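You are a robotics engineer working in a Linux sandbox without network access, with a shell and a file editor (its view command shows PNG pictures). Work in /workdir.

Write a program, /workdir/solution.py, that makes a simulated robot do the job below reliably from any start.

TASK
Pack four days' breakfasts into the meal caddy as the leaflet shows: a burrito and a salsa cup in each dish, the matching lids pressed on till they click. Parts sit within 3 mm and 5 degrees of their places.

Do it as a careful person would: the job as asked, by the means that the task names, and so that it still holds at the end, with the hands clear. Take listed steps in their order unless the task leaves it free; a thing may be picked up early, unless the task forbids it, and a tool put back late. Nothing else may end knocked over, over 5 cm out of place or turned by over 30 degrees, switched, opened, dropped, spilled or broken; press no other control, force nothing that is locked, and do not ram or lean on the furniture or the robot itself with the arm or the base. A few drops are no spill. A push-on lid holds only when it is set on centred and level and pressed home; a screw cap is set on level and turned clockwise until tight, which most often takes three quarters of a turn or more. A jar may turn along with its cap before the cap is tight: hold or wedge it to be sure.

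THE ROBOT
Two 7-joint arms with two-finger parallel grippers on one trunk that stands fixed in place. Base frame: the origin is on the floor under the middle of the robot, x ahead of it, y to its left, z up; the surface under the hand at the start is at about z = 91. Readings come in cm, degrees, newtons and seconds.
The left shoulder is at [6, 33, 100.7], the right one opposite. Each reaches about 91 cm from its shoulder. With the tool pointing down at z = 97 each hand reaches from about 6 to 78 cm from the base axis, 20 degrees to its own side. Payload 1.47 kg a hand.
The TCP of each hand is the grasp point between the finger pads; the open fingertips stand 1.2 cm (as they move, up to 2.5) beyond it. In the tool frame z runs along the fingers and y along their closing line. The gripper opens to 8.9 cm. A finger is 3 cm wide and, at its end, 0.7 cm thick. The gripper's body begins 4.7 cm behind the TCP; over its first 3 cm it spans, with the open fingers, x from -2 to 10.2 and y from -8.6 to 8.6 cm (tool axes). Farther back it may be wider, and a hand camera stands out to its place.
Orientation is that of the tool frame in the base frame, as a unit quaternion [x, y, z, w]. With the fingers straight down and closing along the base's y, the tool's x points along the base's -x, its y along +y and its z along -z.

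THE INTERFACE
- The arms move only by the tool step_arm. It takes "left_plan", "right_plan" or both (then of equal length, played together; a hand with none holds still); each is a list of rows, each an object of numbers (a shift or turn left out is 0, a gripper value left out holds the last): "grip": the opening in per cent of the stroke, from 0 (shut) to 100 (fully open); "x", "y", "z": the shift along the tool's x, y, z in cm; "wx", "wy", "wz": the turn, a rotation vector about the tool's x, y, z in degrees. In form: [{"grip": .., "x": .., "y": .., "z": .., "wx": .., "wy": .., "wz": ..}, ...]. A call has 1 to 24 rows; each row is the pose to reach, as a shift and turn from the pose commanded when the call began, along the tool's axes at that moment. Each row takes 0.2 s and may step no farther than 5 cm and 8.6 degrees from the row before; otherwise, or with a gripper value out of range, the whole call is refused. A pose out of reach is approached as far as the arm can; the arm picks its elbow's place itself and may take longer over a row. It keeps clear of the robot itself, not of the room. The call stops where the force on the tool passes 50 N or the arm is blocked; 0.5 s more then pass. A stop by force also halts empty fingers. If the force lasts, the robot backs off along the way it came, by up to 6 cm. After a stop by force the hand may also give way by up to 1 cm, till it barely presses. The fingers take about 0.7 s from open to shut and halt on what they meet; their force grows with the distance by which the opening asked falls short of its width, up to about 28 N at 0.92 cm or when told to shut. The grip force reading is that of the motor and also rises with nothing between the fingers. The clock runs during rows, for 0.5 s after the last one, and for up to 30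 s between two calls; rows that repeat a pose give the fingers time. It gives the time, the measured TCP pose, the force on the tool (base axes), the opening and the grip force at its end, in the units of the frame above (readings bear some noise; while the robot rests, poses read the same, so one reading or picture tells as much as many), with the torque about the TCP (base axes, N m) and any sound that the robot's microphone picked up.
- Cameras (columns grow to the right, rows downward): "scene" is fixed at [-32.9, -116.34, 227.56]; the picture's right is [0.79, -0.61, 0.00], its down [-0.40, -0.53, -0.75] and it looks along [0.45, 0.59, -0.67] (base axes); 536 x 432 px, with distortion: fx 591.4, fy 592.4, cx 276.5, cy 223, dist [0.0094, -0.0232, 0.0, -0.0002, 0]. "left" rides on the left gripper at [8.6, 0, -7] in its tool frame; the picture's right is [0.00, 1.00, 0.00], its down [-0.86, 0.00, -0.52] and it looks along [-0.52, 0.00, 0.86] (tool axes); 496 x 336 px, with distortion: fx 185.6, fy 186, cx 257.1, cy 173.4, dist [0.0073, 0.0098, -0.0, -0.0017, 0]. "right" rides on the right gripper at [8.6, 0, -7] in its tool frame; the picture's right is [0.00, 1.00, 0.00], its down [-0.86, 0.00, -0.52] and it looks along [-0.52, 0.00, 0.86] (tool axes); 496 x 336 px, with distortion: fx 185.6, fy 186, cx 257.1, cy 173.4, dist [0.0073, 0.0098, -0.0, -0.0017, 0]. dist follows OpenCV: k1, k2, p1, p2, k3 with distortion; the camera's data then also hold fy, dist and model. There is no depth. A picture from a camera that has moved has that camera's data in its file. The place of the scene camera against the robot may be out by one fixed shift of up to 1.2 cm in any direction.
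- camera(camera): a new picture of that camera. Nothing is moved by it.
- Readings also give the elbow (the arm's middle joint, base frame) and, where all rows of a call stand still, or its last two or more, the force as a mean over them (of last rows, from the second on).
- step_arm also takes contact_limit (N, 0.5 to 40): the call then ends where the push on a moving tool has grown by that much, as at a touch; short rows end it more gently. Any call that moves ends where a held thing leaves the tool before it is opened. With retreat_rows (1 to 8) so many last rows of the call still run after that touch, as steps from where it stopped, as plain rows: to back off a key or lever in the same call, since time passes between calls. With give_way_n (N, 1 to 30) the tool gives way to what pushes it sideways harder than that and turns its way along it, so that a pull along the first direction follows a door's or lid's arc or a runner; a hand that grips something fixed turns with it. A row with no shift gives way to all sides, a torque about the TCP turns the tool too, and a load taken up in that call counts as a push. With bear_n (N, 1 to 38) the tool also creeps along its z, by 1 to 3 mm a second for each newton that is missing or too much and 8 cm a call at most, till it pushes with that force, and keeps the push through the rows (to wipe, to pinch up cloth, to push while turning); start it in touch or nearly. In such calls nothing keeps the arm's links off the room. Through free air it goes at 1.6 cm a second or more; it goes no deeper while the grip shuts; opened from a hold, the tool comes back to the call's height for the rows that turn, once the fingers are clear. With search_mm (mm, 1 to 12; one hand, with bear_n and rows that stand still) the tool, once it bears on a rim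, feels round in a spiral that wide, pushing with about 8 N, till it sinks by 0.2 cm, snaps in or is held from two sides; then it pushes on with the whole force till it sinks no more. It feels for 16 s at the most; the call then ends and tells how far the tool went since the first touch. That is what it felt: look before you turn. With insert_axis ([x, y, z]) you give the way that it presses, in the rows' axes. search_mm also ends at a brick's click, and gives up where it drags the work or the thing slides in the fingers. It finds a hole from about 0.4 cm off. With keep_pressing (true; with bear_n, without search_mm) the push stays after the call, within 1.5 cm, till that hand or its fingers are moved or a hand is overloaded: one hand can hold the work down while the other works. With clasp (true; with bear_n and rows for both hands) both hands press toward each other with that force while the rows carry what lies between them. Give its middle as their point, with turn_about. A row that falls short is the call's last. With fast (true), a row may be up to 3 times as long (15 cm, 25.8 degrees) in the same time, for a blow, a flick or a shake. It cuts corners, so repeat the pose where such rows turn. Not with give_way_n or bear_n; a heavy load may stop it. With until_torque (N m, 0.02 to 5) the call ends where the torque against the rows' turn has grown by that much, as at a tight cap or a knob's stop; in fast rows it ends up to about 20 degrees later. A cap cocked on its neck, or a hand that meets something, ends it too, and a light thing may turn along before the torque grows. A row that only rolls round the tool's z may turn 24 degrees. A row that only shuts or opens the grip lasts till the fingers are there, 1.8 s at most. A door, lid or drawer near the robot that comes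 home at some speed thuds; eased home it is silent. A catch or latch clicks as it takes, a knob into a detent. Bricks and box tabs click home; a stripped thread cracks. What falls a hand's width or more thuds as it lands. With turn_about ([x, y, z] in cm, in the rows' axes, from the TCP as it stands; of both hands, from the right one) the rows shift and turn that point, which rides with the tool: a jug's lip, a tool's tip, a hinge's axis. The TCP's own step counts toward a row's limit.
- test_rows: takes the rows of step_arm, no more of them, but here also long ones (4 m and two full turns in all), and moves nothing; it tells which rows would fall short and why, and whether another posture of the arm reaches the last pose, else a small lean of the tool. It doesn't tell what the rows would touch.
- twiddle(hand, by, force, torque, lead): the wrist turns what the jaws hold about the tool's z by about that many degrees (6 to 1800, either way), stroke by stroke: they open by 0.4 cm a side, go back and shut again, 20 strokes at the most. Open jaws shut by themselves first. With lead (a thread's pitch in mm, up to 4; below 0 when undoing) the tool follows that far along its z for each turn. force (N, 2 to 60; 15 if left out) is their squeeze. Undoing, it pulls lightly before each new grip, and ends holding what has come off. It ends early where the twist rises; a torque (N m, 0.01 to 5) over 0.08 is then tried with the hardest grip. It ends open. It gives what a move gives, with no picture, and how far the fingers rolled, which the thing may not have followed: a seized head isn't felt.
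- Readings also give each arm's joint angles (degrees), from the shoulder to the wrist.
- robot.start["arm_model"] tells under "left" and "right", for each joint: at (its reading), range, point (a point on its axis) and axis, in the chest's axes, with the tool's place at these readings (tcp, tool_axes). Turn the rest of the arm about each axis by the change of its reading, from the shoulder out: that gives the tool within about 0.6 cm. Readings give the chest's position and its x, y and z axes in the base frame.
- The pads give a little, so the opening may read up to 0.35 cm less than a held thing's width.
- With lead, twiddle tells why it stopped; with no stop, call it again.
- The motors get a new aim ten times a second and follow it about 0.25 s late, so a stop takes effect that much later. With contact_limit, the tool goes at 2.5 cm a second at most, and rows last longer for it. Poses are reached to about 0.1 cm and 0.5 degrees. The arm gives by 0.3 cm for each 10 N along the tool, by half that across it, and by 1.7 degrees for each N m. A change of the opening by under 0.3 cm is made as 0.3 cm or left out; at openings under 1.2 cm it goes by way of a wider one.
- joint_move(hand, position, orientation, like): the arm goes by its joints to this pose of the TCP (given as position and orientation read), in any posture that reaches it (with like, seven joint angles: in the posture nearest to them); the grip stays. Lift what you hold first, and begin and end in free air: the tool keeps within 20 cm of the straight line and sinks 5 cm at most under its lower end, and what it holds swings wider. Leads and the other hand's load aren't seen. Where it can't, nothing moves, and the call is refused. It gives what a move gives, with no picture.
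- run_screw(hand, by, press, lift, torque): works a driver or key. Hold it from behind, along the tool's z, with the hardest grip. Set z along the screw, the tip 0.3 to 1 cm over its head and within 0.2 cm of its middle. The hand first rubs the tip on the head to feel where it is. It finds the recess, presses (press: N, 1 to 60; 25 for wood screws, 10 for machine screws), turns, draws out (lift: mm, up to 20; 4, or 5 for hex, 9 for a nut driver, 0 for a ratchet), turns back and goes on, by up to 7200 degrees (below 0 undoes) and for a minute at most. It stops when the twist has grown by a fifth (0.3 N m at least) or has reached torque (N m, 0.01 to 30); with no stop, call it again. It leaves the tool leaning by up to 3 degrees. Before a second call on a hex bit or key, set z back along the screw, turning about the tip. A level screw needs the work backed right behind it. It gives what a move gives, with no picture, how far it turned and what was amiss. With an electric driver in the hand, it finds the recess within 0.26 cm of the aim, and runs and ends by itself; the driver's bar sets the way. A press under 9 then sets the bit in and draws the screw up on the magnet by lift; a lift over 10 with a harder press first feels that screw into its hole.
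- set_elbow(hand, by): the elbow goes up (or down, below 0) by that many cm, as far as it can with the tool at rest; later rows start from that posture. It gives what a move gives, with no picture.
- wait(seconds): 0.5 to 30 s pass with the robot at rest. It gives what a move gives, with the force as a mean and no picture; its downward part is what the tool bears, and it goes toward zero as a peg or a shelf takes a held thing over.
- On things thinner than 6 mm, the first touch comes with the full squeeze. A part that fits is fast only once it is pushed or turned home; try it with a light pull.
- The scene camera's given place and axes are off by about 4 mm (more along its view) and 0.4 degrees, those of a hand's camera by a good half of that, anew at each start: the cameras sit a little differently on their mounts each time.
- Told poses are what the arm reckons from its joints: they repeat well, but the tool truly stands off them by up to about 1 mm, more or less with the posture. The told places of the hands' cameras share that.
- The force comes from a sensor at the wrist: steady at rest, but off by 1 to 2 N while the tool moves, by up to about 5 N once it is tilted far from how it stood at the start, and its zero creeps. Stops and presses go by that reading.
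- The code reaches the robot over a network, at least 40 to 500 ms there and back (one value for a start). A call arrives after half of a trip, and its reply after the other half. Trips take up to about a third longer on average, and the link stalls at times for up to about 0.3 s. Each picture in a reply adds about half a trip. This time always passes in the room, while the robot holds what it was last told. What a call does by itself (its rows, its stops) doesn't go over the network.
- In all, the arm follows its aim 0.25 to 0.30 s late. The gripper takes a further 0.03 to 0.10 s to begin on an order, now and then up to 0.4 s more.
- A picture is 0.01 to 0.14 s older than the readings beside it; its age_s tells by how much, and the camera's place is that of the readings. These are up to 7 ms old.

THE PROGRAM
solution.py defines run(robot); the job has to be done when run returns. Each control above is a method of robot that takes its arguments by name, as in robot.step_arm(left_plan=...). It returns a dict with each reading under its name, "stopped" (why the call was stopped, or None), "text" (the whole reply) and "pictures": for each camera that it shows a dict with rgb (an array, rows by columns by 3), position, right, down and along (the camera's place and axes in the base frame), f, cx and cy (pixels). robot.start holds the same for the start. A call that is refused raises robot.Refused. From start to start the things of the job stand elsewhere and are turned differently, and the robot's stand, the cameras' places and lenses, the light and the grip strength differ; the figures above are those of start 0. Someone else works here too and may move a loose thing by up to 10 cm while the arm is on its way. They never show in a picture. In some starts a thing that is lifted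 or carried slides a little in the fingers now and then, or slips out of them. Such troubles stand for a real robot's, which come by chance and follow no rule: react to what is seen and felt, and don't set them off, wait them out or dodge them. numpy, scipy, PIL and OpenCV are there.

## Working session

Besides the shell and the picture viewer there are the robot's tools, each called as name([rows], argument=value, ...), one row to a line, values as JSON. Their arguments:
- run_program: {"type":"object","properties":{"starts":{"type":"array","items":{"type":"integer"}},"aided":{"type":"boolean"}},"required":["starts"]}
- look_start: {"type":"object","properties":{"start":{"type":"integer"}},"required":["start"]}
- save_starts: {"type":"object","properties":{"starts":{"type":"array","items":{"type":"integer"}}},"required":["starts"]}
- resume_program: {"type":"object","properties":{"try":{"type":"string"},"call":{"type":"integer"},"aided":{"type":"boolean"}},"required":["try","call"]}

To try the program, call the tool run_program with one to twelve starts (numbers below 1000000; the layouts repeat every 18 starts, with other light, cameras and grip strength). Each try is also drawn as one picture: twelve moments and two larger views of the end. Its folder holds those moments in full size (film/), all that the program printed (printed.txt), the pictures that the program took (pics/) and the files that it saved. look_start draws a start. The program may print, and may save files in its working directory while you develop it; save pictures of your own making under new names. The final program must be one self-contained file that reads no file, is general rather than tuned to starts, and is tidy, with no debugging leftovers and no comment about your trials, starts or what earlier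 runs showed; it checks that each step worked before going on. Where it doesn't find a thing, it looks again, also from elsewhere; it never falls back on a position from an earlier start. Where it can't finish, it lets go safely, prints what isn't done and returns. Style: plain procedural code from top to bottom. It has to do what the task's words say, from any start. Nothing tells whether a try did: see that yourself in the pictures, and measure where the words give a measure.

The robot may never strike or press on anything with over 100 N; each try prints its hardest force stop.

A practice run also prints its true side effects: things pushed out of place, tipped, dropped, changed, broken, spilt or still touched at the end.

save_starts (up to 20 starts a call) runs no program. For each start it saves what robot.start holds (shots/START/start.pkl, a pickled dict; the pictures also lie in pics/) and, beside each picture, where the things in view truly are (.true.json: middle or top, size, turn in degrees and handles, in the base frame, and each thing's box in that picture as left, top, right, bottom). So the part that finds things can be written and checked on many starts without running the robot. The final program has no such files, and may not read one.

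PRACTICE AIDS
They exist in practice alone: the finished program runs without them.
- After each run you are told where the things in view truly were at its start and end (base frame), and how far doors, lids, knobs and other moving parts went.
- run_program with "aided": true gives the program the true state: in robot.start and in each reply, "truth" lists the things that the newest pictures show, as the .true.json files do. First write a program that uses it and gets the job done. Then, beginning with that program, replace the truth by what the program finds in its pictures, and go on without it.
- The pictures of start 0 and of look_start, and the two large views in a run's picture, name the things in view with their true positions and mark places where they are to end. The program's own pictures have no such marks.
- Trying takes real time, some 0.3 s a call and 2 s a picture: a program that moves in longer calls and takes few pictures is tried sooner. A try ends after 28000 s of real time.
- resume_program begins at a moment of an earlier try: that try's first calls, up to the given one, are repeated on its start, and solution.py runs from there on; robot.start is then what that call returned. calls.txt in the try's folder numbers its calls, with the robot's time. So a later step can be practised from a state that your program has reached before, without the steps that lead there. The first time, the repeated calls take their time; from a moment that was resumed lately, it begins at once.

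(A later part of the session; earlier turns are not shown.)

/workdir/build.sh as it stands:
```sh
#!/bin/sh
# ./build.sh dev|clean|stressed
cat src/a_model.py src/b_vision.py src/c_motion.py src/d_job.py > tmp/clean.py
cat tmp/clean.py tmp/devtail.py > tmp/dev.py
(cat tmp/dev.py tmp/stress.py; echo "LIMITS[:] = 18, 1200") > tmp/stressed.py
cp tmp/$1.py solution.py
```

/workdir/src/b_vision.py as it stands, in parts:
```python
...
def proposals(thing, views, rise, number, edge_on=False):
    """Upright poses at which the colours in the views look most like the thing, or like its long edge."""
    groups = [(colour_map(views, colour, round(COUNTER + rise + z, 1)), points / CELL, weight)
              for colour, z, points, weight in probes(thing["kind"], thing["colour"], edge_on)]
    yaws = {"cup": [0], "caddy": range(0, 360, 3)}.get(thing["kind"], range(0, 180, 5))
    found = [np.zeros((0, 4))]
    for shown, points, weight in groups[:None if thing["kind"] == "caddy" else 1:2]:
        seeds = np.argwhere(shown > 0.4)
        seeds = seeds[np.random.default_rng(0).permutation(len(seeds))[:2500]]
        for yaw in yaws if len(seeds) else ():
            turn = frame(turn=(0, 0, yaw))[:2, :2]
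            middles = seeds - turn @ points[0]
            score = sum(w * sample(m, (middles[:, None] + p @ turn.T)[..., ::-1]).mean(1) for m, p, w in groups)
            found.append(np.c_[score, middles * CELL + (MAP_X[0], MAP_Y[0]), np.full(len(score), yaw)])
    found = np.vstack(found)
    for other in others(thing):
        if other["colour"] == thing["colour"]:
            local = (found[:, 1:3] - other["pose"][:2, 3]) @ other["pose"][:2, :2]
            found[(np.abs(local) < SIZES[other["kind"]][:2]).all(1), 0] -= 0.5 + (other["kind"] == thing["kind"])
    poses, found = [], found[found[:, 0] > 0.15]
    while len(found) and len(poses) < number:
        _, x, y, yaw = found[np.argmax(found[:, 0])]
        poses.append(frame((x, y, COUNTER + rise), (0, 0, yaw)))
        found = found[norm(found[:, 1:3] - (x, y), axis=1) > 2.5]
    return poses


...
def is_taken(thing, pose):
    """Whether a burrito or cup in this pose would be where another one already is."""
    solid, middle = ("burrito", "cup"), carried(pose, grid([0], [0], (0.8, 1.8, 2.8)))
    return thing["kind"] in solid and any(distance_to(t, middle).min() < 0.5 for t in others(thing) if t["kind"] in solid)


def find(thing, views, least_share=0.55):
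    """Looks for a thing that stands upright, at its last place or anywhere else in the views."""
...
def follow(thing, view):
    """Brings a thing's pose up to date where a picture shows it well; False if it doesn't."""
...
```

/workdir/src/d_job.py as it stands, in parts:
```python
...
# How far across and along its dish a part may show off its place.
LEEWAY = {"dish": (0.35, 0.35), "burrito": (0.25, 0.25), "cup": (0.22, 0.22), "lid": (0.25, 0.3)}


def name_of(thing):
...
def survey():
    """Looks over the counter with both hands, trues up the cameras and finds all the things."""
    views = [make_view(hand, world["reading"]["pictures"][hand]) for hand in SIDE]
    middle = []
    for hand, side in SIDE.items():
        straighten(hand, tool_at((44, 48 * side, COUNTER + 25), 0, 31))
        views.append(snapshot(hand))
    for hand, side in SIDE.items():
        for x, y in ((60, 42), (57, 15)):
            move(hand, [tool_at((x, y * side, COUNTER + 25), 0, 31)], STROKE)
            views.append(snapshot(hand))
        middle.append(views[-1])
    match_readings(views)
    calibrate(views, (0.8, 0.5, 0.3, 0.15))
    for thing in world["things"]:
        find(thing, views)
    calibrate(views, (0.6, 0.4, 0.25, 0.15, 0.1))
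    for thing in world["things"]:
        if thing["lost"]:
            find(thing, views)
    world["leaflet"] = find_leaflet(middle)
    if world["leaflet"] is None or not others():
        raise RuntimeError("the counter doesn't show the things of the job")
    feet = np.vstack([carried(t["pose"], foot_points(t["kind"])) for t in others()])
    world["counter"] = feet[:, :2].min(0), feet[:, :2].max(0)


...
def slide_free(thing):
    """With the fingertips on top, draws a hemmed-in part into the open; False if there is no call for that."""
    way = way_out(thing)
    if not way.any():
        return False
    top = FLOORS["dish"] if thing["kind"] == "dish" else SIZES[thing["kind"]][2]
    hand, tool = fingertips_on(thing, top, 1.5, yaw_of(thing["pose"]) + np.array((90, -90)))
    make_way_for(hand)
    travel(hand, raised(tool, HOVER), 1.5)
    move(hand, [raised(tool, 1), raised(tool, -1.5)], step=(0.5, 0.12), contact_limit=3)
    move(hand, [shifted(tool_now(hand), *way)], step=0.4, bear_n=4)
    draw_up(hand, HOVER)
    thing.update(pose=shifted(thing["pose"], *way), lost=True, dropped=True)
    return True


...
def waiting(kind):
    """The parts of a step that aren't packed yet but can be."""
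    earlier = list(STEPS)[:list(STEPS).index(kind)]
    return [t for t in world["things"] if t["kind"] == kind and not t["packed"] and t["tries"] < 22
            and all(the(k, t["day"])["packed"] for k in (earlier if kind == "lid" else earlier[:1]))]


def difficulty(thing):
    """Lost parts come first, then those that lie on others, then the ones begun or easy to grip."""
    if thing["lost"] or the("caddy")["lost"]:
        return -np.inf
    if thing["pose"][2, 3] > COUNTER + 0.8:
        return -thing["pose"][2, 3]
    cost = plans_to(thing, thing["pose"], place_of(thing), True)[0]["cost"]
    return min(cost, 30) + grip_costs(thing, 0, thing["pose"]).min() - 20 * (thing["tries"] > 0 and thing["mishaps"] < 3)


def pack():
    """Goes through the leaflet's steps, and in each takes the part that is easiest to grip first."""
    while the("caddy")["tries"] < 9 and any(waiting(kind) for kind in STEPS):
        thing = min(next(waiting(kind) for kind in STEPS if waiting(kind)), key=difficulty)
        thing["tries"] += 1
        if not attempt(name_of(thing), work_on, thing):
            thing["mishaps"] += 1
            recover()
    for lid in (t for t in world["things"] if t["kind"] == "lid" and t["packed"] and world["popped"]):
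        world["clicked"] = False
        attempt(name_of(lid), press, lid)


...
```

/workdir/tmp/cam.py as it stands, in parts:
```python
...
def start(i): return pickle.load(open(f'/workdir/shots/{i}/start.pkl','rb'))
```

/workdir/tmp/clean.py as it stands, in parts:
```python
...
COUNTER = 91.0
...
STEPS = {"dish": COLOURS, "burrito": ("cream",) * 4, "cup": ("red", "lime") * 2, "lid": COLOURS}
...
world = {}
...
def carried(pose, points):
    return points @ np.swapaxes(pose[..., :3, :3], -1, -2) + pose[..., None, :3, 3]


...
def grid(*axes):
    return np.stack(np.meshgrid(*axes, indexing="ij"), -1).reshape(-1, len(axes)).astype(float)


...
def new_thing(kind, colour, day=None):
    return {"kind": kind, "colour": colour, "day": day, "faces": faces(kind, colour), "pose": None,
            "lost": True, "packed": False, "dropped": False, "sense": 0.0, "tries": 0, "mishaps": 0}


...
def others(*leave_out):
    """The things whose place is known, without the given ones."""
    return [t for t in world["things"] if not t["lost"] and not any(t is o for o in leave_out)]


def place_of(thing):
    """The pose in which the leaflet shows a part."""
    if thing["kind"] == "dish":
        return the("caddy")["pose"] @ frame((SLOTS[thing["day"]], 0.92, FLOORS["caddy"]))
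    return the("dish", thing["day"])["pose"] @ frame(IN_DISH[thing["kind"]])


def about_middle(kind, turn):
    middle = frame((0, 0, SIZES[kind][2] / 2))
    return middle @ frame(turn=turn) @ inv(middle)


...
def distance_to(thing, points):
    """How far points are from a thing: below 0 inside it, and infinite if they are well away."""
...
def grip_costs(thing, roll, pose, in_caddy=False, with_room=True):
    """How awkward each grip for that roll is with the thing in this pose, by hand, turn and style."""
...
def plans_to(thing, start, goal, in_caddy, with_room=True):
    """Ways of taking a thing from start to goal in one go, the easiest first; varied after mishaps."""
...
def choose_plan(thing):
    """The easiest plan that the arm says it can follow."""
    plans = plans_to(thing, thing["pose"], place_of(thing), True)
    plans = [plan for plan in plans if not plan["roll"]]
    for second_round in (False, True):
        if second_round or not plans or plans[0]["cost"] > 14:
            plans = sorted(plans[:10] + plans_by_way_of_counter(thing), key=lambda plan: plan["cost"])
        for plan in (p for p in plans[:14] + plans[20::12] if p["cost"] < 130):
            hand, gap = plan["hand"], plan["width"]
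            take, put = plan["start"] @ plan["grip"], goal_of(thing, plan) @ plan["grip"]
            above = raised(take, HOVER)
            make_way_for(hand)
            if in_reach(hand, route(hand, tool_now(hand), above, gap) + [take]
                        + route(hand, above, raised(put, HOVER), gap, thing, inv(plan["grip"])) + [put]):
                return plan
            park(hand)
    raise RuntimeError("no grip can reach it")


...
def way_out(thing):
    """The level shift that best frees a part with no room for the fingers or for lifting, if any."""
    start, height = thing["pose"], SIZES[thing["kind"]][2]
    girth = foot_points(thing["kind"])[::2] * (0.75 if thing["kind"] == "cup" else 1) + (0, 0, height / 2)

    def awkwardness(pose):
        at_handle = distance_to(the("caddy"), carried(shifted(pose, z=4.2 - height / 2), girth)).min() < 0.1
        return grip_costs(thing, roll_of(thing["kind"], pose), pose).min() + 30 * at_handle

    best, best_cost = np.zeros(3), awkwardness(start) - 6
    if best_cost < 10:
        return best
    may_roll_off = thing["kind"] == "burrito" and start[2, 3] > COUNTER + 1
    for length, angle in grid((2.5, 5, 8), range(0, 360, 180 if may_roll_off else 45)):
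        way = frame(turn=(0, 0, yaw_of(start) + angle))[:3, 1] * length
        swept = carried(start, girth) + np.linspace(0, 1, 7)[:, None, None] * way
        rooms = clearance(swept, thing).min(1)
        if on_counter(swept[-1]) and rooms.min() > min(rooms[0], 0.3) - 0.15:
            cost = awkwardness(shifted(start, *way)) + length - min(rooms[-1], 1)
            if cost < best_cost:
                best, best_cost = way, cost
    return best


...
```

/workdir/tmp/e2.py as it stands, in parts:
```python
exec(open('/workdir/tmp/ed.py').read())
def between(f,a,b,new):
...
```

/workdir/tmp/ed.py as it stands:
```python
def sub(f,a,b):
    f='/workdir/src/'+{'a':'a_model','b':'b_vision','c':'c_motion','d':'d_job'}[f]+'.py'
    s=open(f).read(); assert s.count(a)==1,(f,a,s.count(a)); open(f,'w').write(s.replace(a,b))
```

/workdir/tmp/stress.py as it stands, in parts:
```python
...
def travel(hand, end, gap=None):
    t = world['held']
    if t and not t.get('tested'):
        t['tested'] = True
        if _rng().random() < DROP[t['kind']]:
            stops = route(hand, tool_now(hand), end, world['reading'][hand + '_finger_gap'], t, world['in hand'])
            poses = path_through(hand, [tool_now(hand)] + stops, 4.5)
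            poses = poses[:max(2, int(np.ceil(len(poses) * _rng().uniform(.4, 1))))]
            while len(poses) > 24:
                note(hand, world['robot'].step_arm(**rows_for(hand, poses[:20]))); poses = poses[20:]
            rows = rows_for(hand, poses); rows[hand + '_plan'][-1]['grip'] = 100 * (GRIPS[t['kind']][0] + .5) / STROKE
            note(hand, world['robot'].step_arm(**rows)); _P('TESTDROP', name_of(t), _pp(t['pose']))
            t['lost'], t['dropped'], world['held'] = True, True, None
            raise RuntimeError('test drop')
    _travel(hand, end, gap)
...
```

```bash
cd /workdir && cat tmp/dry.py && cat > tmp/e3.py <<'E'
exec(open('/workdir/tmp/ed.py').read())
sub('b','''        seeds = np.argwhere(shown > 0.4)
''','''        glare = (cv2.blur(shown, (25, 25)) > 0.7) & (thing["colour"] == "cream")
        seeds = np.argwhere((shown > 0.4) & ~glare)
''')
# a fallen part on top of others comes first; a lid goes by way of the counter
sub('a','''def about_middle(''','''def lies_on_top(thing):
    return thing["pose"][2, 3] > COUNTER + 0.8


def about_middle(''')
sub('c','''    """The easiest plan that the arm says it can follow."""
    plans = plans_to(thing, thing["pose"], place_of(thing), True)
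    plans = [plan for plan in plans if not plan["roll"]]
''','''    """The easiest plan that the arm says it can follow.

    A rolled part goes by way of the counter, and so does a lid that hides what it lies on."""
    plans = plans_to(thing, thing["pose"], place_of(thing), True)
    if plans[0]["roll"] or thing["kind"] == "lid" and lies_on_top(thing):
        plans = []
''')
sub('c','''    if best_cost < 10:
        return best
    may_roll_off = thing["kind"] == "burrito" and start[2, 3] > COUNTER + 1
''','''    if best_cost < (24 if thing["kind"] == "lid" and lies_on_top(thing) else 10):
        return best
    if thing["kind"] == "lid" and 0.4 < start[2, 2] < 0.94:
        return -2.5 * start[:3, 2] * (1, 1, 0) / norm(start[:2, 2])
    may_roll_off = thing["kind"] == "burrito" and lies_on_top(thing)
''')
sub('c','''for the fingers or for lifting, if any."""
''','''for the fingers or for lifting, if any.

    A lid that lies aslant is drawn toward its raised side."""
''')
sub('d','''    way = way_out(thing)
    if not way.any():
        return False
''','''    way = way_out(thing)
    thing["slides"] = (thing["slides"] + 1) % 3 if way.any() else 0
    if not thing["slides"]:
        return False
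''')
sub('d','''into the open; False if there is no call for that."""''','''into the open; False if there is no call for that.

    After two such slides a grip is tried in any case."""''')
sub('a','''"sense": 0.0, "tries": 0, "mishaps": 0}''','''"sense": 0.0, "tries": 0, "mishaps": 0, "slides": 0}''')
sub('d','''    if thing["pose"][2, 3] > COUNTER + 0.8:
        return -thing["pose"][2, 3]
    cost = plans_to(thing, thing["pose"], place_of(thing), True)[0]["cost"]
    return min(cost, 30) + grip_costs(thing, 0, thing["pose"]).min() - 20 * (thing["tries"] > 0 and thing["mishaps"] < 3)
''','''    if lies_on_top(thing):
        return -thing["pose"][2, 3]
    cost = plans_to(thing, thing["pose"], place_of(thing), True)[0]["cost"]
    begun = thing["tries"] > 0 and thing["mishaps"] < 3
    return min(cost, 30) + grip_costs(thing, 0, thing["pose"]).min() - 20 * begun
''')
sub('d','''        thing = min(next(waiting(kind) for kind in STEPS if waiting(kind)), key=difficulty)
''','''        fallen = [t for t in others() if t["dropped"] and not t["packed"] and lies_on_top(t) and t["tries"] < TRIES]
        thing = min(fallen + next(waiting(kind) for kind in STEPS if waiting(kind)), key=difficulty)
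''')
sub('d','''t["tries"] < 22''','''t["tries"] < TRIES''')
sub('d','''"lid": (0.25, 0.3)}
''','''"lid": (0.25, 0.3)}
TRIES = 22
''')
sub('b','''    solid, middle = ("burrito", "cup"), carried(pose, grid([0], [0], (0.8, 1.8, 2.8)))
    return thing["kind"] in solid and any(distance_to(t, middle).min() < 0.5 for t in others(thing) if t["kind"] in solid)
''','''    solid, middle = ("burrito", "cup"), carried(pose, grid([0], [0], (0.8, 1.8, 2.8)))
    rivals = [t for t in others(thing) if t["kind"] in solid and thing["kind"] in solid]
    return any(distance_to(rival, middle).min() < 0.5 for rival in rivals)
''')
E
python tmp/e3.py && ./build.sh dev; python tmp/dry.py 019_start75 13 | grep "find\|leaflet" | cut -c1-150
```

```text
"""dry.py run : runs the current dev build against recorded replies until call kinds diverge"""
import sys,pickle,zlib,io
G={}; exec(open('/workdir/tmp/dev.py').read(),G)
log=pickle.loads(zlib.decompress(open(f'/workdir/runs/{sys.argv[1]}/rec.pkz','rb').read()))
class R:
    start=log[0]; i=0
    class Refused(Exception): pass
    def __getattr__(s,name):
        def g(**k):
            R.i+=1; n,kk,r=log[R.i]
            if n!=name or R.i>int(sys.argv[2]): print('stop',R.i); raise SystemExit
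            return r
        return g
G['run'](R(),sys.stdout)
  19.5 find caddy True (47.60 -7.28 0.00 y-84.1 t0.0) 0.87 s0.00 est-true [0.2  0.12 0.05] dyaw -0.1 tilt 0
  19.5 find tray True (36.67 31.12 -0.00 y86.4 t0.0) 0.90 s0.00 
  19.5 find MON dish True (66.06 38.64 -0.00 y85.4 t0.0) 0.90 s0.25 est-true [-0.14  0.04 -0.  ] dyaw -0.6 tilt 0
  19.5 find TUE dish True (62.04 19.22 -0.00 y-94.7 t0.0) 0.90 s0.06 est-true [-0.06 -0.08 -0.  ] dyaw -0.7 tilt 0
  19.5 find WED dish True (56.91 49.99 -0.00 y78.1 t0.0) 0.53 0.90 s0.34 est-true [-0.19 -0.11 -0.  ] dyaw 0.1 tilt 0
  19.5 find THU dish True (55.84 29.31 -0.00 y-90.6 t0.0) 0.01 0.04 0.08 0.01 0.10 0.05 s0.12 est-true [-0.26  0.21 -0.  ] dyaw -4.6 tilt 0
  19.5 find MON burrito True (37.12 27.72 0.40 y-91.3 t0.0) 0.75 0.60 0.63 0.76 s0.00 est-true [ 0.12  0.22 -0.  ] dyaw -0.3 tilt 0
  19.5 find TUE burrito True (37.47 35.05 0.40 y-95.2 t0.0) 0.75 0.60 0.63 0.73 0.00 0.82 s0.00 est-true [ 0.17  0.25 -0.  ] dyaw -1.2 tilt 0
  19.5 find WED burrito True (37.46 42.00 0.40 y-90.8 t0.0) 0.75 0.60 0.63 0.84 s0.00 est-true [-0.14 -0.1  -0.  ] dyaw -0.8 tilt 0
  19.5 find THU burrito True (36.76 20.36 0.40 y-93.4 t0.0) 0.20 0.00 0.00 0.05 0.00 0.00 s0.00 est-true [ 0.06  0.16 -0.  ] dyaw -0.4 tilt 0
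  19.5 find MON cup True (42.01 24.68 -0.00 y2.1 t0.0) 0.42 0.44 0.29 0.45 0.52 0.56 s0.00 
  19.5 find TUE cup True (37.39 -55.39 -0.00 y0.3 t0.0) 0.91 s0.00 est-true [-0.01  0.11  0.05] dyaw 0.0 tilt 0
  19.5 find WED cup False None 0.42 0.44 0.29 0.10 0.31 -0.00 s0.00 
  19.5 find THU cup True (36.88 -47.41 -0.00 y0.3 t0.0) 0.91 s0.00 est-true [-0.02  0.09  0.05] dyaw 0.0 tilt 0
  19.5 find MON lid True (56.28 -41.27 0.00 y-86.6 t0.0) 0.67 0.95 s0.39 est-true [-0.02 -0.07  0.  ] dyaw 0.4 tilt 0
  19.5 find TUE lid True (57.26 -63.46 0.00 y95.7 t0.0) 0.94 s0.46 est-true [-0.04  0.04  0.  ] dyaw -0.3 tilt 0
  19.5 find WED lid True (57.55 -32.40 0.00 y-89.8 t0.0) 0.75 0.86 s1.39 est-true [0.05 0.1  0.  ] dyaw 0.2 tilt 0
  19.5 find THU lid True (60.82 -52.08 0.00 y84.2 t0.0) 0.93 s0.76 
  19.5 find WED cup False None 0.23 0.00 0.18 0.00 0.29 0.13 s0.00 
  19.5 leaflet [67.5  4.2] [ 0.37  0.34 -0.27  0.2   0.08 -0.07] [-0.05  0.16  0.26 -0.04  0.26 -0.02]
```

```bash
cd /workdir && cat > tmp/e3.py <<'E'
exec(open('/workdir/tmp/ed.py').read())
sub('d','''    for thing in world["things"]:
        find(thing, views)
''','''    for thing in world["things"]:
        find(thing, [view for view in views if view["hand"] not in world["dazzled"]])
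''')
E
python tmp/e3.py && sed -i "s/if t and not t.get('tested'):/if t and not t.get('tested') and not world['dazzled']:/; s/^DROP = .*/DROP = {'dish': .2, 'burrito': .25, 'cup': .2, 'lid': .55}; REDO = .03/" tmp/stress.py && sed -i 's/18, 1200/18, 1400/' build.sh && ./build.sh stressed && python tmp/dry.py 019_start75 13 | grep "find .* cup" | cut -c1-150; python tmp/dry.py 019_start79 70 | tail -3
```

```text
  19.5 find MON cup False None 0.00 0.00 0.09 0.08 0.20 0.00 s0.00 
  19.5 find TUE cup True (37.39 -55.39 -0.00 y0.3 t0.0) 0.91 s0.00 est-true [-0.01  0.11  0.05] dyaw 0.0 tilt 0
  19.5 find WED cup False None 0.00 0.00 0.09 0.08 0.20 0.00 s0.00 
  19.5 find THU cup True (36.88 -47.41 -0.00 y0.3 t0.0) 0.91 s0.00 est-true [-0.02  0.09  0.05] dyaw 0.0 tilt 0
  19.5 find MON cup False None 0.40 0.18 0.35 0.42 0.05 0.41 s0.00 
  19.5 find WED cup False None 0.40 0.18 0.35 0.42 0.05 0.41 s0.00 
 101.9   UNREACHABLE left hand would fall short: row 6, 7 (row 6: joint 7 at its end (1 is at the shoulder); short by 1.0 cm and 13.0 degrees; another posture of the arm reaches the last pose) [-28.8, -33.9, 0.0, 127.0, 17.0, 60.4, -33.9]
 101.9   UNREACHABLE left hand would fall short: row 6, 7 (row 6: joint 7 at its end (1 is at the shoulder); short by 0.4 cm and 6.0 degrees; another posture of the arm reaches the last pose) [-28.8, -33.9, 0.0, 127.0, 17.0, 60.4, -33.9]
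stop 71
```

run_program(starts=[75,80,82,83,84,85,86,87], aided=true)

```text
start 75: the program ran to its end; ended at 75 s after 38 calls; force stops 0; side effects: none; picture: runs/024_start75/film.png
truly, at the start (base frame, cm): meal caddy middle [47.4, -7.4, 93.2], turned -84.0 degrees; red burrito dish middle [66.2, 38.6, 92.1], turned 86.0 degrees; yellow burrito dish middle [62.1, 19.3, 92.1], turned -94.0 degrees; green burrito dish middle [57.1, 50.1, 92.1], turned 78.0 degrees; blue burrito dish middle [56.1, 29.1, 92.1], turned -86.0 degrees; chilled burrito middle [37.6, 42.1, 93.2], turned 0.0 degrees; chilled burrito middle [37.3, 34.8, 93.2], turned -4.0 degrees; chilled burrito middle [37.0, 27.5, 93.2], turned -1.0 degrees; chilled burrito middle [36.7, 20.2, 93.2], turned -3.0 degrees; red salsa cup middle [38.0, -32.8, 92.7], turned -43.0 degrees; green salsa cup middle [36.9, -47.5, 92.7], turned -94.0 degrees; red salsa cup middle [29.2, -8.8, 92.7], turned 97.0 degrees; green salsa cup middle [37.4, -55.5, 92.7], turned -35.0 degrees; red dome lid middle [56.3, -41.2, 92.7], turned -87.0 degrees; yellow dome lid middle [57.3, -63.5, 92.7], turned 96.0 degrees; green dome lid middle [57.5, -32.5, 92.7], turned -90.0 degrees
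truly, at the end (base frame, cm): meal caddy middle [47.4, -7.4, 93.2], turned -84.0 degrees; red burrito dish middle [66.2, 38.6, 92.1], turned 86.0 degrees; yellow burrito dish middle [62.1, 19.3, 92.1], turned -94.0 degrees; green burrito dish middle [57.1, 50.1, 92.1], turned 78.0 degrees; blue burrito dish middle [56.1, 29.1, 92.1], turned -86.0 degrees; chilled burrito middle [37.6, 42.1, 93.2], turned 0.0 degrees; chilled burrito middle [37.3, 34.8, 93.2], turned -4.0 degrees; chilled burrito middle [37.0, 27.5, 93.2], turned -1.0 degrees; chilled burrito middle [36.7, 20.2, 93.2], turned -3.0 degrees; red salsa cup middle [38.0, -32.8, 92.7], turned -43.0 degrees; green salsa cup middle [36.9, -47.5, 92.7], turned -94.0 degrees; red salsa cup middle [29.2, -8.8, 92.7], turned 97.0 degrees; green salsa cup middle [37.4, -55.5, 92.7], turned -35.0 degrees; red dome lid middle [47.0, 5.5, 94.8], turned -84.0 degrees; yellow dome lid middle [57.3, -63.5, 92.7], turned 96.0 degrees; green dome lid middle [57.5, -32.5, 92.7], turned -90.0 degrees
MON dish: no grip can reach it
MON dish: no grip can reach it
MON dish: no grip can reach it
MON dish: no grip can reach it
MON dish: no grip can reach it
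MON dish: no grip can reach it
MON dish: no grip can reach it
MON dish: no grip can reach it
MON dish: no grip can reach it
MON dish: no grip can reach it
MON dish: no grip can reach it
MON dish: no grip can reach it
MON dish: no grip can reach it
MON dish: no grip can reach it
MON dish: no grip can reach it
MON dish: no grip can reach it
MON dish: no grip can reach it
MON dish: no grip can reach it
MON dish: no grip can reach it
MON dish: no grip can reach it
DEV ABORT

start 80: the program ran to its end; ended at 1274 s after 1201 calls; force stops 0; side effects: none; picture: runs/024_start80/film.png
truly, at the start (base frame, cm): meal caddy middle [46.5, 7.0, 93.2], turned -90.0 degrees; red burrito dish middle [60.0, 50.1, 92.1], turned -95.0 degrees; yellow burrito dish middle [63.4, 24.8, 92.1], turned 3.0 degrees; green burrito dish middle [63.8, 65.9, 92.1], turned 2.0 degrees; blue burrito dish middle [59.8, 40.4, 92.1], turned -95.0 degrees; chilled burrito middle [38.6, 54.8, 93.2], turned -3.0 degrees; chilled burrito middle [38.0, 47.5, 93.2], turned -7.0 degrees; chilled burrito middle [37.4, 40.2, 93.2], turned -4.0 degrees; chilled burrito middle [37.0, 33.1, 93.2], turned -7.0 degrees; red salsa cup middle [38.9, -43.3, 92.7], turned -156.0 degrees; green salsa cup middle [37.9, -19.9, 92.7], turned -87.0 degrees; red salsa cup middle [32.7, -35.1, 92.7], turned 50.0 degrees; green salsa cup middle [33.9, -27.0, 92.7], turned 81.0 degrees; red dome lid middle [56.3, -26.9, 92.7], turned -88.0 degrees; yellow dome lid middle [65.6, -43.7, 92.7], turned -90.0 degrees; green dome lid middle [68.9, -17.4, 92.7], turned 95.0 degrees
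truly, at the end (base frame, cm): meal caddy middle [46.5, 7.0, 93.2], turned -90.0 degrees; red burrito dish middle [47.5, 19.9, 93.3], turned -89.0 degrees; yellow burrito dish middle [47.5, 11.4, 93.3], turned -90.0 degrees; green burrito dish middle [47.6, 2.7, 93.3], turned -89.0 degrees; blue burrito dish middle [47.6, -6.0, 93.7], turned -89.0 degrees; chilled burrito middle [44.9, 2.7, 94.4], turned 0.0 degrees; chilled burrito middle [44.9, -5.6, 94.8], turned 1.0 degrees; chilled burrito middle [45.0, 19.9, 94.4], turned 1.0 degrees; chilled burrito middle [44.8, 11.4, 94.4], turned 1.0 degrees; red salsa cup middle [54.0, 20.0, 94.3], turned -110.0 degrees; green salsa cup middle [54.1, 11.4, 94.3], turned -58.0 degrees; red salsa cup middle [54.0, 2.8, 94.3], turned 96.0 degrees; green salsa cup middle [54.2, -5.4, 94.7], turned 96.0 degrees; red dome lid middle [47.5, 19.9, 95.5], turned -89.0 degrees; yellow dome lid middle [47.5, 11.4, 95.5], turned -90.0 degrees; green dome lid middle [65.5, -22.8, 92.7], turned 90.0 degrees
THU dish: test drop
TUE dish: test drop
MON lid: test drop
Not done: WED lid

start 82: the program ran to its end; ended at 907 s after 545 calls; force stops 0; side effects: prep salsa on the floor; picture: runs/024_start82/film.png
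truly, at the start (base frame, cm): meal caddy middle [46.3, -5.4, 93.2], turned 2.0 degrees; red burrito dish middle [61.3, 34.7, 92.1], turned -90.0 degrees; yellow burrito dish middle [54.0, 12.9, 92.1], turned -92.0 degrees; green burrito dish middle [59.1, 52.9, 92.1], turned -145.0 degrees; blue burrito dish middle [65.8, 24.6, 92.1], turned -90.0 degrees; chilled burrito middle [38.2, 45.8, 93.2], turned 2.0 degrees; chilled burrito middle [38.3, 38.5, 93.2], turned -2.0 degrees; chilled burrito middle [38.3, 31.2, 93.2], turned 1.0 degrees; chilled burrito middle [38.3, 23.9, 93.2], turned -1.0 degrees; red salsa cup middle [38.1, -65.5, 92.7], turned -60.0 degrees; green salsa cup middle [40.9, -49.6, 92.7], turned 116.0 degrees; red salsa cup middle [33.4, -42.2, 92.7], turned -29.0 degrees; green salsa cup middle [42.7, -24.2, 92.7], turned 0.0 degrees; red dome lid middle [57.9, -41.0, 92.7], turned -90.0 degrees; yellow dome lid middle [53.4, -61.5, 92.7], turned -76.0 degrees; green dome lid middle [56.1, -30.8, 92.7], turned -94.0 degrees
truly, at the end (base frame, cm): meal caddy middle [46.3, -5.4, 93.2], turned 2.0 degrees; red burrito dish middle [33.5, -4.8, 93.3], turned 2.0 degrees; yellow burrito dish middle [42.0, -4.5, 93.3], turned 2.0 degrees; green burrito dish middle [50.7, -4.2, 93.3], turned 2.0 degrees; blue burrito dish middle [59.3, -3.8, 93.3], turned 2.0 degrees; chilled burrito middle [59.4, -6.4, 94.4], turned 93.0 degrees; chilled burrito middle [50.7, -6.9, 94.4], turned 94.0 degrees; chilled burrito middle [42.1, -7.2, 94.4], turned 92.0 degrees; chilled burrito middle [33.8, -7.4, 94.4], turned 93.0 degrees; red salsa cup middle [50.4, 2.4, 94.3], turned 35.0 degrees; green salsa cup middle [59.1, 2.6, 94.3], turned -151.0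 degrees; green salsa cup middle [41.9, 1.9, 94.3], turned 49.0 degrees; red dome lid middle [57.9, -41.0, 92.7], turned -90.0 degrees; yellow dome lid middle [42.0, -4.5, 95.5], turned 2.0 degrees; green dome lid middle [50.7, -4.2, 95.5], turned 2.0 degrees; blue dome lid middle [59.3, -3.8, 95.5], turned 2.0 degrees
MON cup: test drop
MON cup: the MON cup can't be found
MON cup: the MON cup can't be found
MON cup: the MON cup can't be found
MON cup: the MON cup can't be found
MON cup: the MON cup can't be found
WED lid: test drop
THU lid: test drop
TUE lid: test drop
Not done: MON cup, MON lid

start 83: the program ran to its end; ended at 927 s after 513 calls; force stops 0; side effects: none; picture: runs/024_start83/film.png
truly, at the start (base frame, cm): meal caddy middle [56.3, 2.5, 93.2], turned -98.0 degrees; red burrito dish middle [76.6, 45.8, 92.1], turned 81.0 degrees; yellow burrito dish middle [63.5, 28.8, 92.1], turned -89.0 degrees; green burrito dish middle [71.7, 64.0, 92.1], turned -148.0 degrees; blue burrito dish middle [63.0, 36.8, 92.1], turned -89.0 degrees; chilled burrito middle [44.1, 57.7, 93.2], turned 0.0 degrees; chilled burrito middle [43.9, 50.4, 93.2], turned -4.0 degrees; chilled burrito middle [43.6, 43.1, 93.2], turned -1.0 degrees; chilled burrito middle [43.4, 35.8, 93.2], turned -3.0 degrees; red salsa cup middle [42.1, -24.1, 92.7], turned 133.0 degrees; green salsa cup middle [46.7, -33.3, 92.7], turned -56.0 degrees; red salsa cup middle [37.0, -42.6, 92.7], turned 67.0 degrees; green salsa cup middle [38.5, -32.5, 92.7], turned -109.0 degrees; red dome lid middle [74.7, -31.9, 92.7], turned -91.0 degrees; yellow dome lid middle [70.9, -52.4, 92.7], turned 80.0 degrees; green dome lid middle [61.4, -23.5, 92.7], turned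 -88.0 degrees
truly, at the end (base frame, cm): meal caddy middle [56.3, 2.5, 93.2], turned -98.0 degrees; red burrito dish middle [59.0, 15.2, 93.3], turned -97.0 degrees; yellow burrito dish middle [57.9, 6.5, 93.3], turned -98.0 degrees; green burrito dish middle [56.8, -1.8, 93.3], turned -98.0 degrees; blue burrito dish middle [55.6, -10.3, 93.3], turned -98.0 degrees; chilled burrito middle [52.9, -9.9, 94.4], turned -8.0 degrees; chilled burrito middle [54.2, -1.6, 94.4], turned -8.0 degrees; chilled burrito middle [56.4, 15.6, 94.4], turned -8.0 degrees; chilled burrito middle [55.2, 7.0, 94.4], turned -7.0 degrees; red salsa cup middle [63.2, -2.6, 94.3], turned 141.0 degrees; green salsa cup middle [64.3, 5.7, 94.3], turned 111.0 degrees; red salsa cup middle [65.4, 14.4, 94.3], turned 121.0 degrees; green salsa cup middle [62.1, -11.1, 94.3], turned -97.0 degrees; red dome lid middle [59.0, 15.2, 95.5], turned -97.0 degrees; yellow dome lid middle [57.9, 6.5, 95.5], turned -97.0 degrees; green dome lid middle [56.8, -1.8, 95.5], turned -98.0 degrees
TUE dish: test drop
THU dish: it slipped out of the fingers
MON dish: test drop
TUE burrito: test drop
TUE burrito: it slipped out of the fingers
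TUE cup: test drop
WED lid: test drop
All four breakfasts are packed and their lids clicked.

start 84: the program ran to its end; ended at 1000 s after 538 calls; force stops 0; side effects: none; picture: runs/024_start84/film.png
truly, at the start (base frame, cm): meal caddy middle [51.1, 2.2, 93.2], turned -93.0 degrees; red burrito dish middle [65.0, 46.3, 92.1], turned -79.0 degrees; yellow burrito dish middle [63.0, 28.5, 92.1], turned -90.0 degrees; green burrito dish middle [63.6, 63.1, 92.1], turned 176.0 degrees; blue burrito dish middle [65.5, 36.1, 92.1], turned -87.0 degrees; chilled burrito middle [44.3, 55.9, 93.2], turned 3.0 degrees; chilled burrito middle [44.4, 48.6, 93.2], turned -1.0 degrees; chilled burrito middle [44.5, 41.3, 93.2], turned 2.0 degrees; chilled burrito middle [44.6, 34.0, 93.2], turned 0.0 degrees; red salsa cup middle [68.2, -0.8, 92.7], turned 107.0 degrees; green salsa cup middle [37.1, -31.4, 92.7], turned 124.0 degrees; red salsa cup middle [47.8, -31.9, 92.7], turned -116.0 degrees; green salsa cup middle [40.8, -53.6, 92.7], turned 15.0 degrees; red dome lid middle [62.6, -31.9, 92.7], turned -92.0 degrees; yellow dome lid middle [60.2, -52.2, 92.7], turned -96.0 degrees; green dome lid middle [61.2, -22.3, 92.7], turned -92.0 degrees
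truly, at the end (base frame, cm): meal caddy middle [51.1, 2.2, 93.2], turned -93.0 degrees; red burrito dish middle [52.8, 15.1, 93.3], turned -93.0 degrees; yellow burrito dish middle [52.4, 6.3, 93.3], turned -93.0 degrees; green burrito dish middle [52.0, -2.2, 93.3], turned -93.0 degrees; blue burrito dish middle [51.4, -11.1, 93.7], turned -93.0 degrees; chilled burrito middle [48.9, -10.8, 94.8], turned -3.0 degrees; chilled burrito middle [49.7, 6.3, 94.4], turned -3.0 degrees; chilled burrito middle [50.3, 15.4, 94.4], turned -3.0 degrees; chilled burrito middle [49.3, -2.1, 94.4], turned -1.0 degrees; red salsa cup middle [58.5, -2.5, 94.3], turned 105.0 degrees; green salsa cup middle [57.9, -11.3, 94.8], turned 148.0 degrees; red salsa cup middle [59.2, 14.8, 94.3], turned -88.0 degrees; green salsa cup middle [58.8, 5.8, 94.3], turned 87.0 degrees; red dome lid middle [52.8, 15.1, 95.5], turned -93.0 degrees; yellow dome lid middle [52.3, 6.3, 95.5], turned -93.0 degrees; green dome lid middle [52.0, -2.2, 95.5], turned -93.0 degrees
WED dish: test drop
WED burrito: test drop
TUE lid: test drop
MON lid: test drop
All four breakfasts are packed and their lids clicked.

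start 85: the program ran to its end; ended at 889 s after 542 calls; force stops 0; side effects: none; picture: runs/024_start85/film.png
truly, at the start (base frame, cm): meal caddy middle [46.9, 6.5, 93.2], turned -88.0 degrees; red burrito dish middle [63.6, 51.8, 92.1], turned -90.0 degrees; yellow burrito dish middle [59.5, 33.9, 92.1], turned -89.0 degrees; green burrito dish middle [62.1, 65.3, 92.1], turned 52.0 degrees; blue burrito dish middle [60.8, 43.0, 92.1], turned -87.0 degrees; chilled burrito middle [39.7, 57.5, 93.2], turned -5.0 degrees; chilled burrito middle [38.8, 50.3, 93.2], turned -9.0 degrees; chilled burrito middle [37.9, 43.0, 93.2], turned -6.0 degrees; chilled burrito middle [37.0, 35.8, 93.2], turned -8.0 degrees; red salsa cup middle [34.2, -20.9, 92.7], turned -140.0 degrees; green salsa cup middle [38.5, -41.4, 92.7], turned -52.0 degrees; red salsa cup middle [30.6, 7.6, 92.7], turned -108.0 degrees; green salsa cup middle [40.6, -49.4, 92.7], turned -59.0 degrees; red dome lid middle [54.7, -27.4, 92.7], turned -86.0 degrees; yellow dome lid middle [58.0, -47.4, 92.7], turned -66.0 degrees; green dome lid middle [53.2, -18.3, 92.7], turned -91.0 degrees
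truly, at the end (base frame, cm): meal caddy middle [46.9, 6.5, 93.2], turned -88.0 degrees; red burrito dish middle [47.6, 19.5, 93.3], turned -88.0 degrees; yellow burrito dish middle [47.9, 10.8, 93.3], turned -88.0 degrees; green burrito dish middle [48.2, 2.3, 93.3], turned -88.0 degrees; blue burrito dish middle [48.2, -6.3, 93.3], turned -88.0 degrees; chilled burrito middle [45.5, 2.2, 94.4], turned 2.0 degrees; chilled burrito middle [45.6, -6.2, 94.4], turned 1.0 degrees; chilled burrito middle [45.1, 19.5, 94.4], turned 2.0 degrees; chilled burrito middle [45.3, 10.5, 94.4], turned 4.0 degrees; red salsa cup middle [54.6, 2.4, 94.3], turned -107.0 degrees; green salsa cup middle [54.4, 10.9, 94.3], turned 10.0 degrees; red salsa cup middle [54.1, 19.7, 94.3], turned -16.0 degrees; green salsa cup middle [54.8, -6.3, 94.3], turned 2.0 degrees; red dome lid middle [47.6, 19.5, 95.5], turned -88.0 degrees; yellow dome lid middle [47.9, 10.8, 95.5], turned -88.0 degrees; green dome lid middle [48.2, 2.3, 95.5], turned -88.0 degrees
MON cup: test drop
THU lid: test drop
TUE lid: test drop
MON lid: test drop
MON lid: the fingers met something on the way down
MON lid: the fingers met something on the way down
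MON lid: the fingers met something on the way down
MON lid: the fingers met something on the way down
All four breakfasts are packed and their lids clicked.

start 86: the program ran to its end; ended at 639 s after 411 calls; force stops 0; side effects: none; picture: runs/024_start86/film.png
truly, at the start (base frame, cm): meal caddy middle [57.6, 2.9, 93.2], turned -95.0 degrees; red burrito dish middle [69.7, 45.4, 92.1], turned -85.0 degrees; yellow burrito dish middle [61.6, 27.4, 92.1], turned -92.0 degrees; green burrito dish middle [66.4, 61.9, 92.1], turned 174.0 degrees; blue burrito dish middle [68.4, 36.3, 92.1], turned -88.0 degrees; chilled burrito middle [43.0, 55.6, 93.2], turned -1.0 degrees; chilled burrito middle [42.6, 48.4, 93.2], turned -5.0 degrees; chilled burrito middle [42.2, 41.1, 93.2], turned -2.0 degrees; chilled burrito middle [41.8, 33.8, 93.2], turned -4.0 degrees; red salsa cup middle [48.8, -33.8, 92.7], turned -10.0 degrees; green salsa cup middle [47.5, -51.0, 92.7], turned 100.0 degrees; red salsa cup middle [38.7, -11.8, 92.7], turned -14.0 degrees; green salsa cup middle [39.0, -51.3, 92.7], turned 133.0 degrees; red dome lid middle [65.1, -32.9, 92.7], turned -90.0 degrees; yellow dome lid middle [73.5, -51.2, 92.7], turned 80.0 degrees; green dome lid middle [60.7, -23.6, 92.7], turned -85.0 degrees
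truly, at the end (base frame, cm): meal caddy middle [57.3, 2.4, 93.2], turned -95.0 degrees; red burrito dish middle [59.4, 15.2, 93.3], turned -95.0 degrees; yellow burrito dish middle [58.7, 6.6, 93.3], turned -94.0 degrees; green burrito dish middle [58.0, -1.9, 93.3], turned -95.0 degrees; blue burrito dish middle [57.4, -10.6, 93.3], turned -95.0 degrees; chilled burrito middle [55.4, -1.8, 94.4], turned -5.0 degrees; chilled burrito middle [54.6, -10.5, 94.4], turned -3.0 degrees; chilled burrito middle [56.8, 15.4, 94.4], turned -5.0 degrees; chilled burrito middle [56.0, 6.8, 94.4], turned -5.0 degrees; red salsa cup middle [64.4, -2.5, 94.3], turned 15.0 degrees; green salsa cup middle [63.8, -11.1, 94.3], turned 142.0 degrees; red salsa cup middle [65.9, 14.6, 94.3], turned 27.0 degrees; green salsa cup middle [65.1, 6.1, 94.3], turned -157.0 degrees; red dome lid middle [59.4, 15.2, 95.5], turned -95.0 degrees; yellow dome lid middle [58.7, 6.6, 95.5], turned -95.0 degrees; green dome lid middle [58.0, -1.9, 95.5], turned -95.0 degrees
MON dish: test drop
WED burrito: test drop
All four breakfasts are packed and their lids clicked.

start 87: the program ran to its end; ended at 1401 s after 669 calls; force stops 0; side effects: none; picture: runs/024_start87/film.png
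truly, at the start (base frame, cm): meal caddy middle [53.7, -6.7, 93.2], turned -95.0 degrees; red burrito dish middle [64.3, 35.2, 92.1], turned -95.0 degrees; yellow burrito dish middle [56.4, 18.3, 92.1], turned -90.0 degrees; green burrito dish middle [63.0, 45.9, 92.1], turned 69.0 degrees; blue burrito dish middle [58.0, 27.2, 92.1], turned -90.0 degrees; chilled burrito middle [36.9, 46.0, 93.2], turned 1.0 degrees; chilled burrito middle [36.8, 38.7, 93.2], turned -3.0 degrees; chilled burrito middle [37.8, 31.7, 93.2], turned -1.0 degrees; chilled burrito middle [36.6, 24.1, 93.2], turned -2.0 degrees; red salsa cup middle [33.2, -7.0, 92.7], turned -154.0 degrees; green salsa cup middle [34.6, -40.5, 92.7], turned -48.0 degrees; red salsa cup middle [37.9, -67.1, 92.7], turned -44.0 degrees; green salsa cup middle [43.3, -56.8, 92.7], turned -173.0 degrees; red dome lid middle [55.2, -41.8, 92.7], turned -94.0 degrees; yellow dome lid middle [60.8, -62.3, 92.7], turned 64.0 degrees; green dome lid middle [56.2, -32.3, 92.7], turned -89.0 degrees
truly, at the end (base frame, cm): meal caddy middle [53.7, -6.7, 93.2], turned -95.0 degrees; red burrito dish middle [55.9, 6.1, 93.3], turned -95.0 degrees; yellow burrito dish middle [55.0, -2.4, 93.3], turned -95.0 degrees; green burrito dish middle [54.4, -11.1, 93.3], turned -95.0 degrees; blue burrito dish middle [53.7, -19.7, 93.3], turned -94.0 degrees; chilled burrito middle [52.3, -2.1, 94.4], turned -6.0 degrees; chilled burrito middle [53.3, 6.4, 94.4], turned -4.0 degrees; chilled burrito middle [51.1, -19.7, 94.4], turned -5.0 degrees; chilled burrito middle [51.9, -11.0, 94.4], turned -5.0 degrees; red salsa cup middle [62.3, 5.7, 94.3], turned -130.0 degrees; green salsa cup middle [60.2, -20.1, 94.3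], turned -22.0 degrees; red salsa cup middle [61.0, -11.4, 94.3], turned 107.0 degrees; green salsa cup middle [61.5, -2.9, 94.3], turned -38.0 degrees; red dome lid middle [55.2, -41.8, 92.7], turned -94.0 degrees; yellow dome lid middle [60.8, -62.3, 92.7], turned 64.0 degrees; green dome lid middle [54.4, -11.1, 95.5], turned -95.0 degrees
MON burrito: test drop
WED burrito: it slipped out of the fingers
THU burrito: test drop
THU burrito: it slipped out of the fingers
THU burrito: it slipped out of the fingers
WED cup: the fingers didn't close on it
WED cup: test drop
TUE cup: test drop
WED lid: test drop
WED lid: the fingers met something on the way down
THU lid: test drop
DEV ABORT
```

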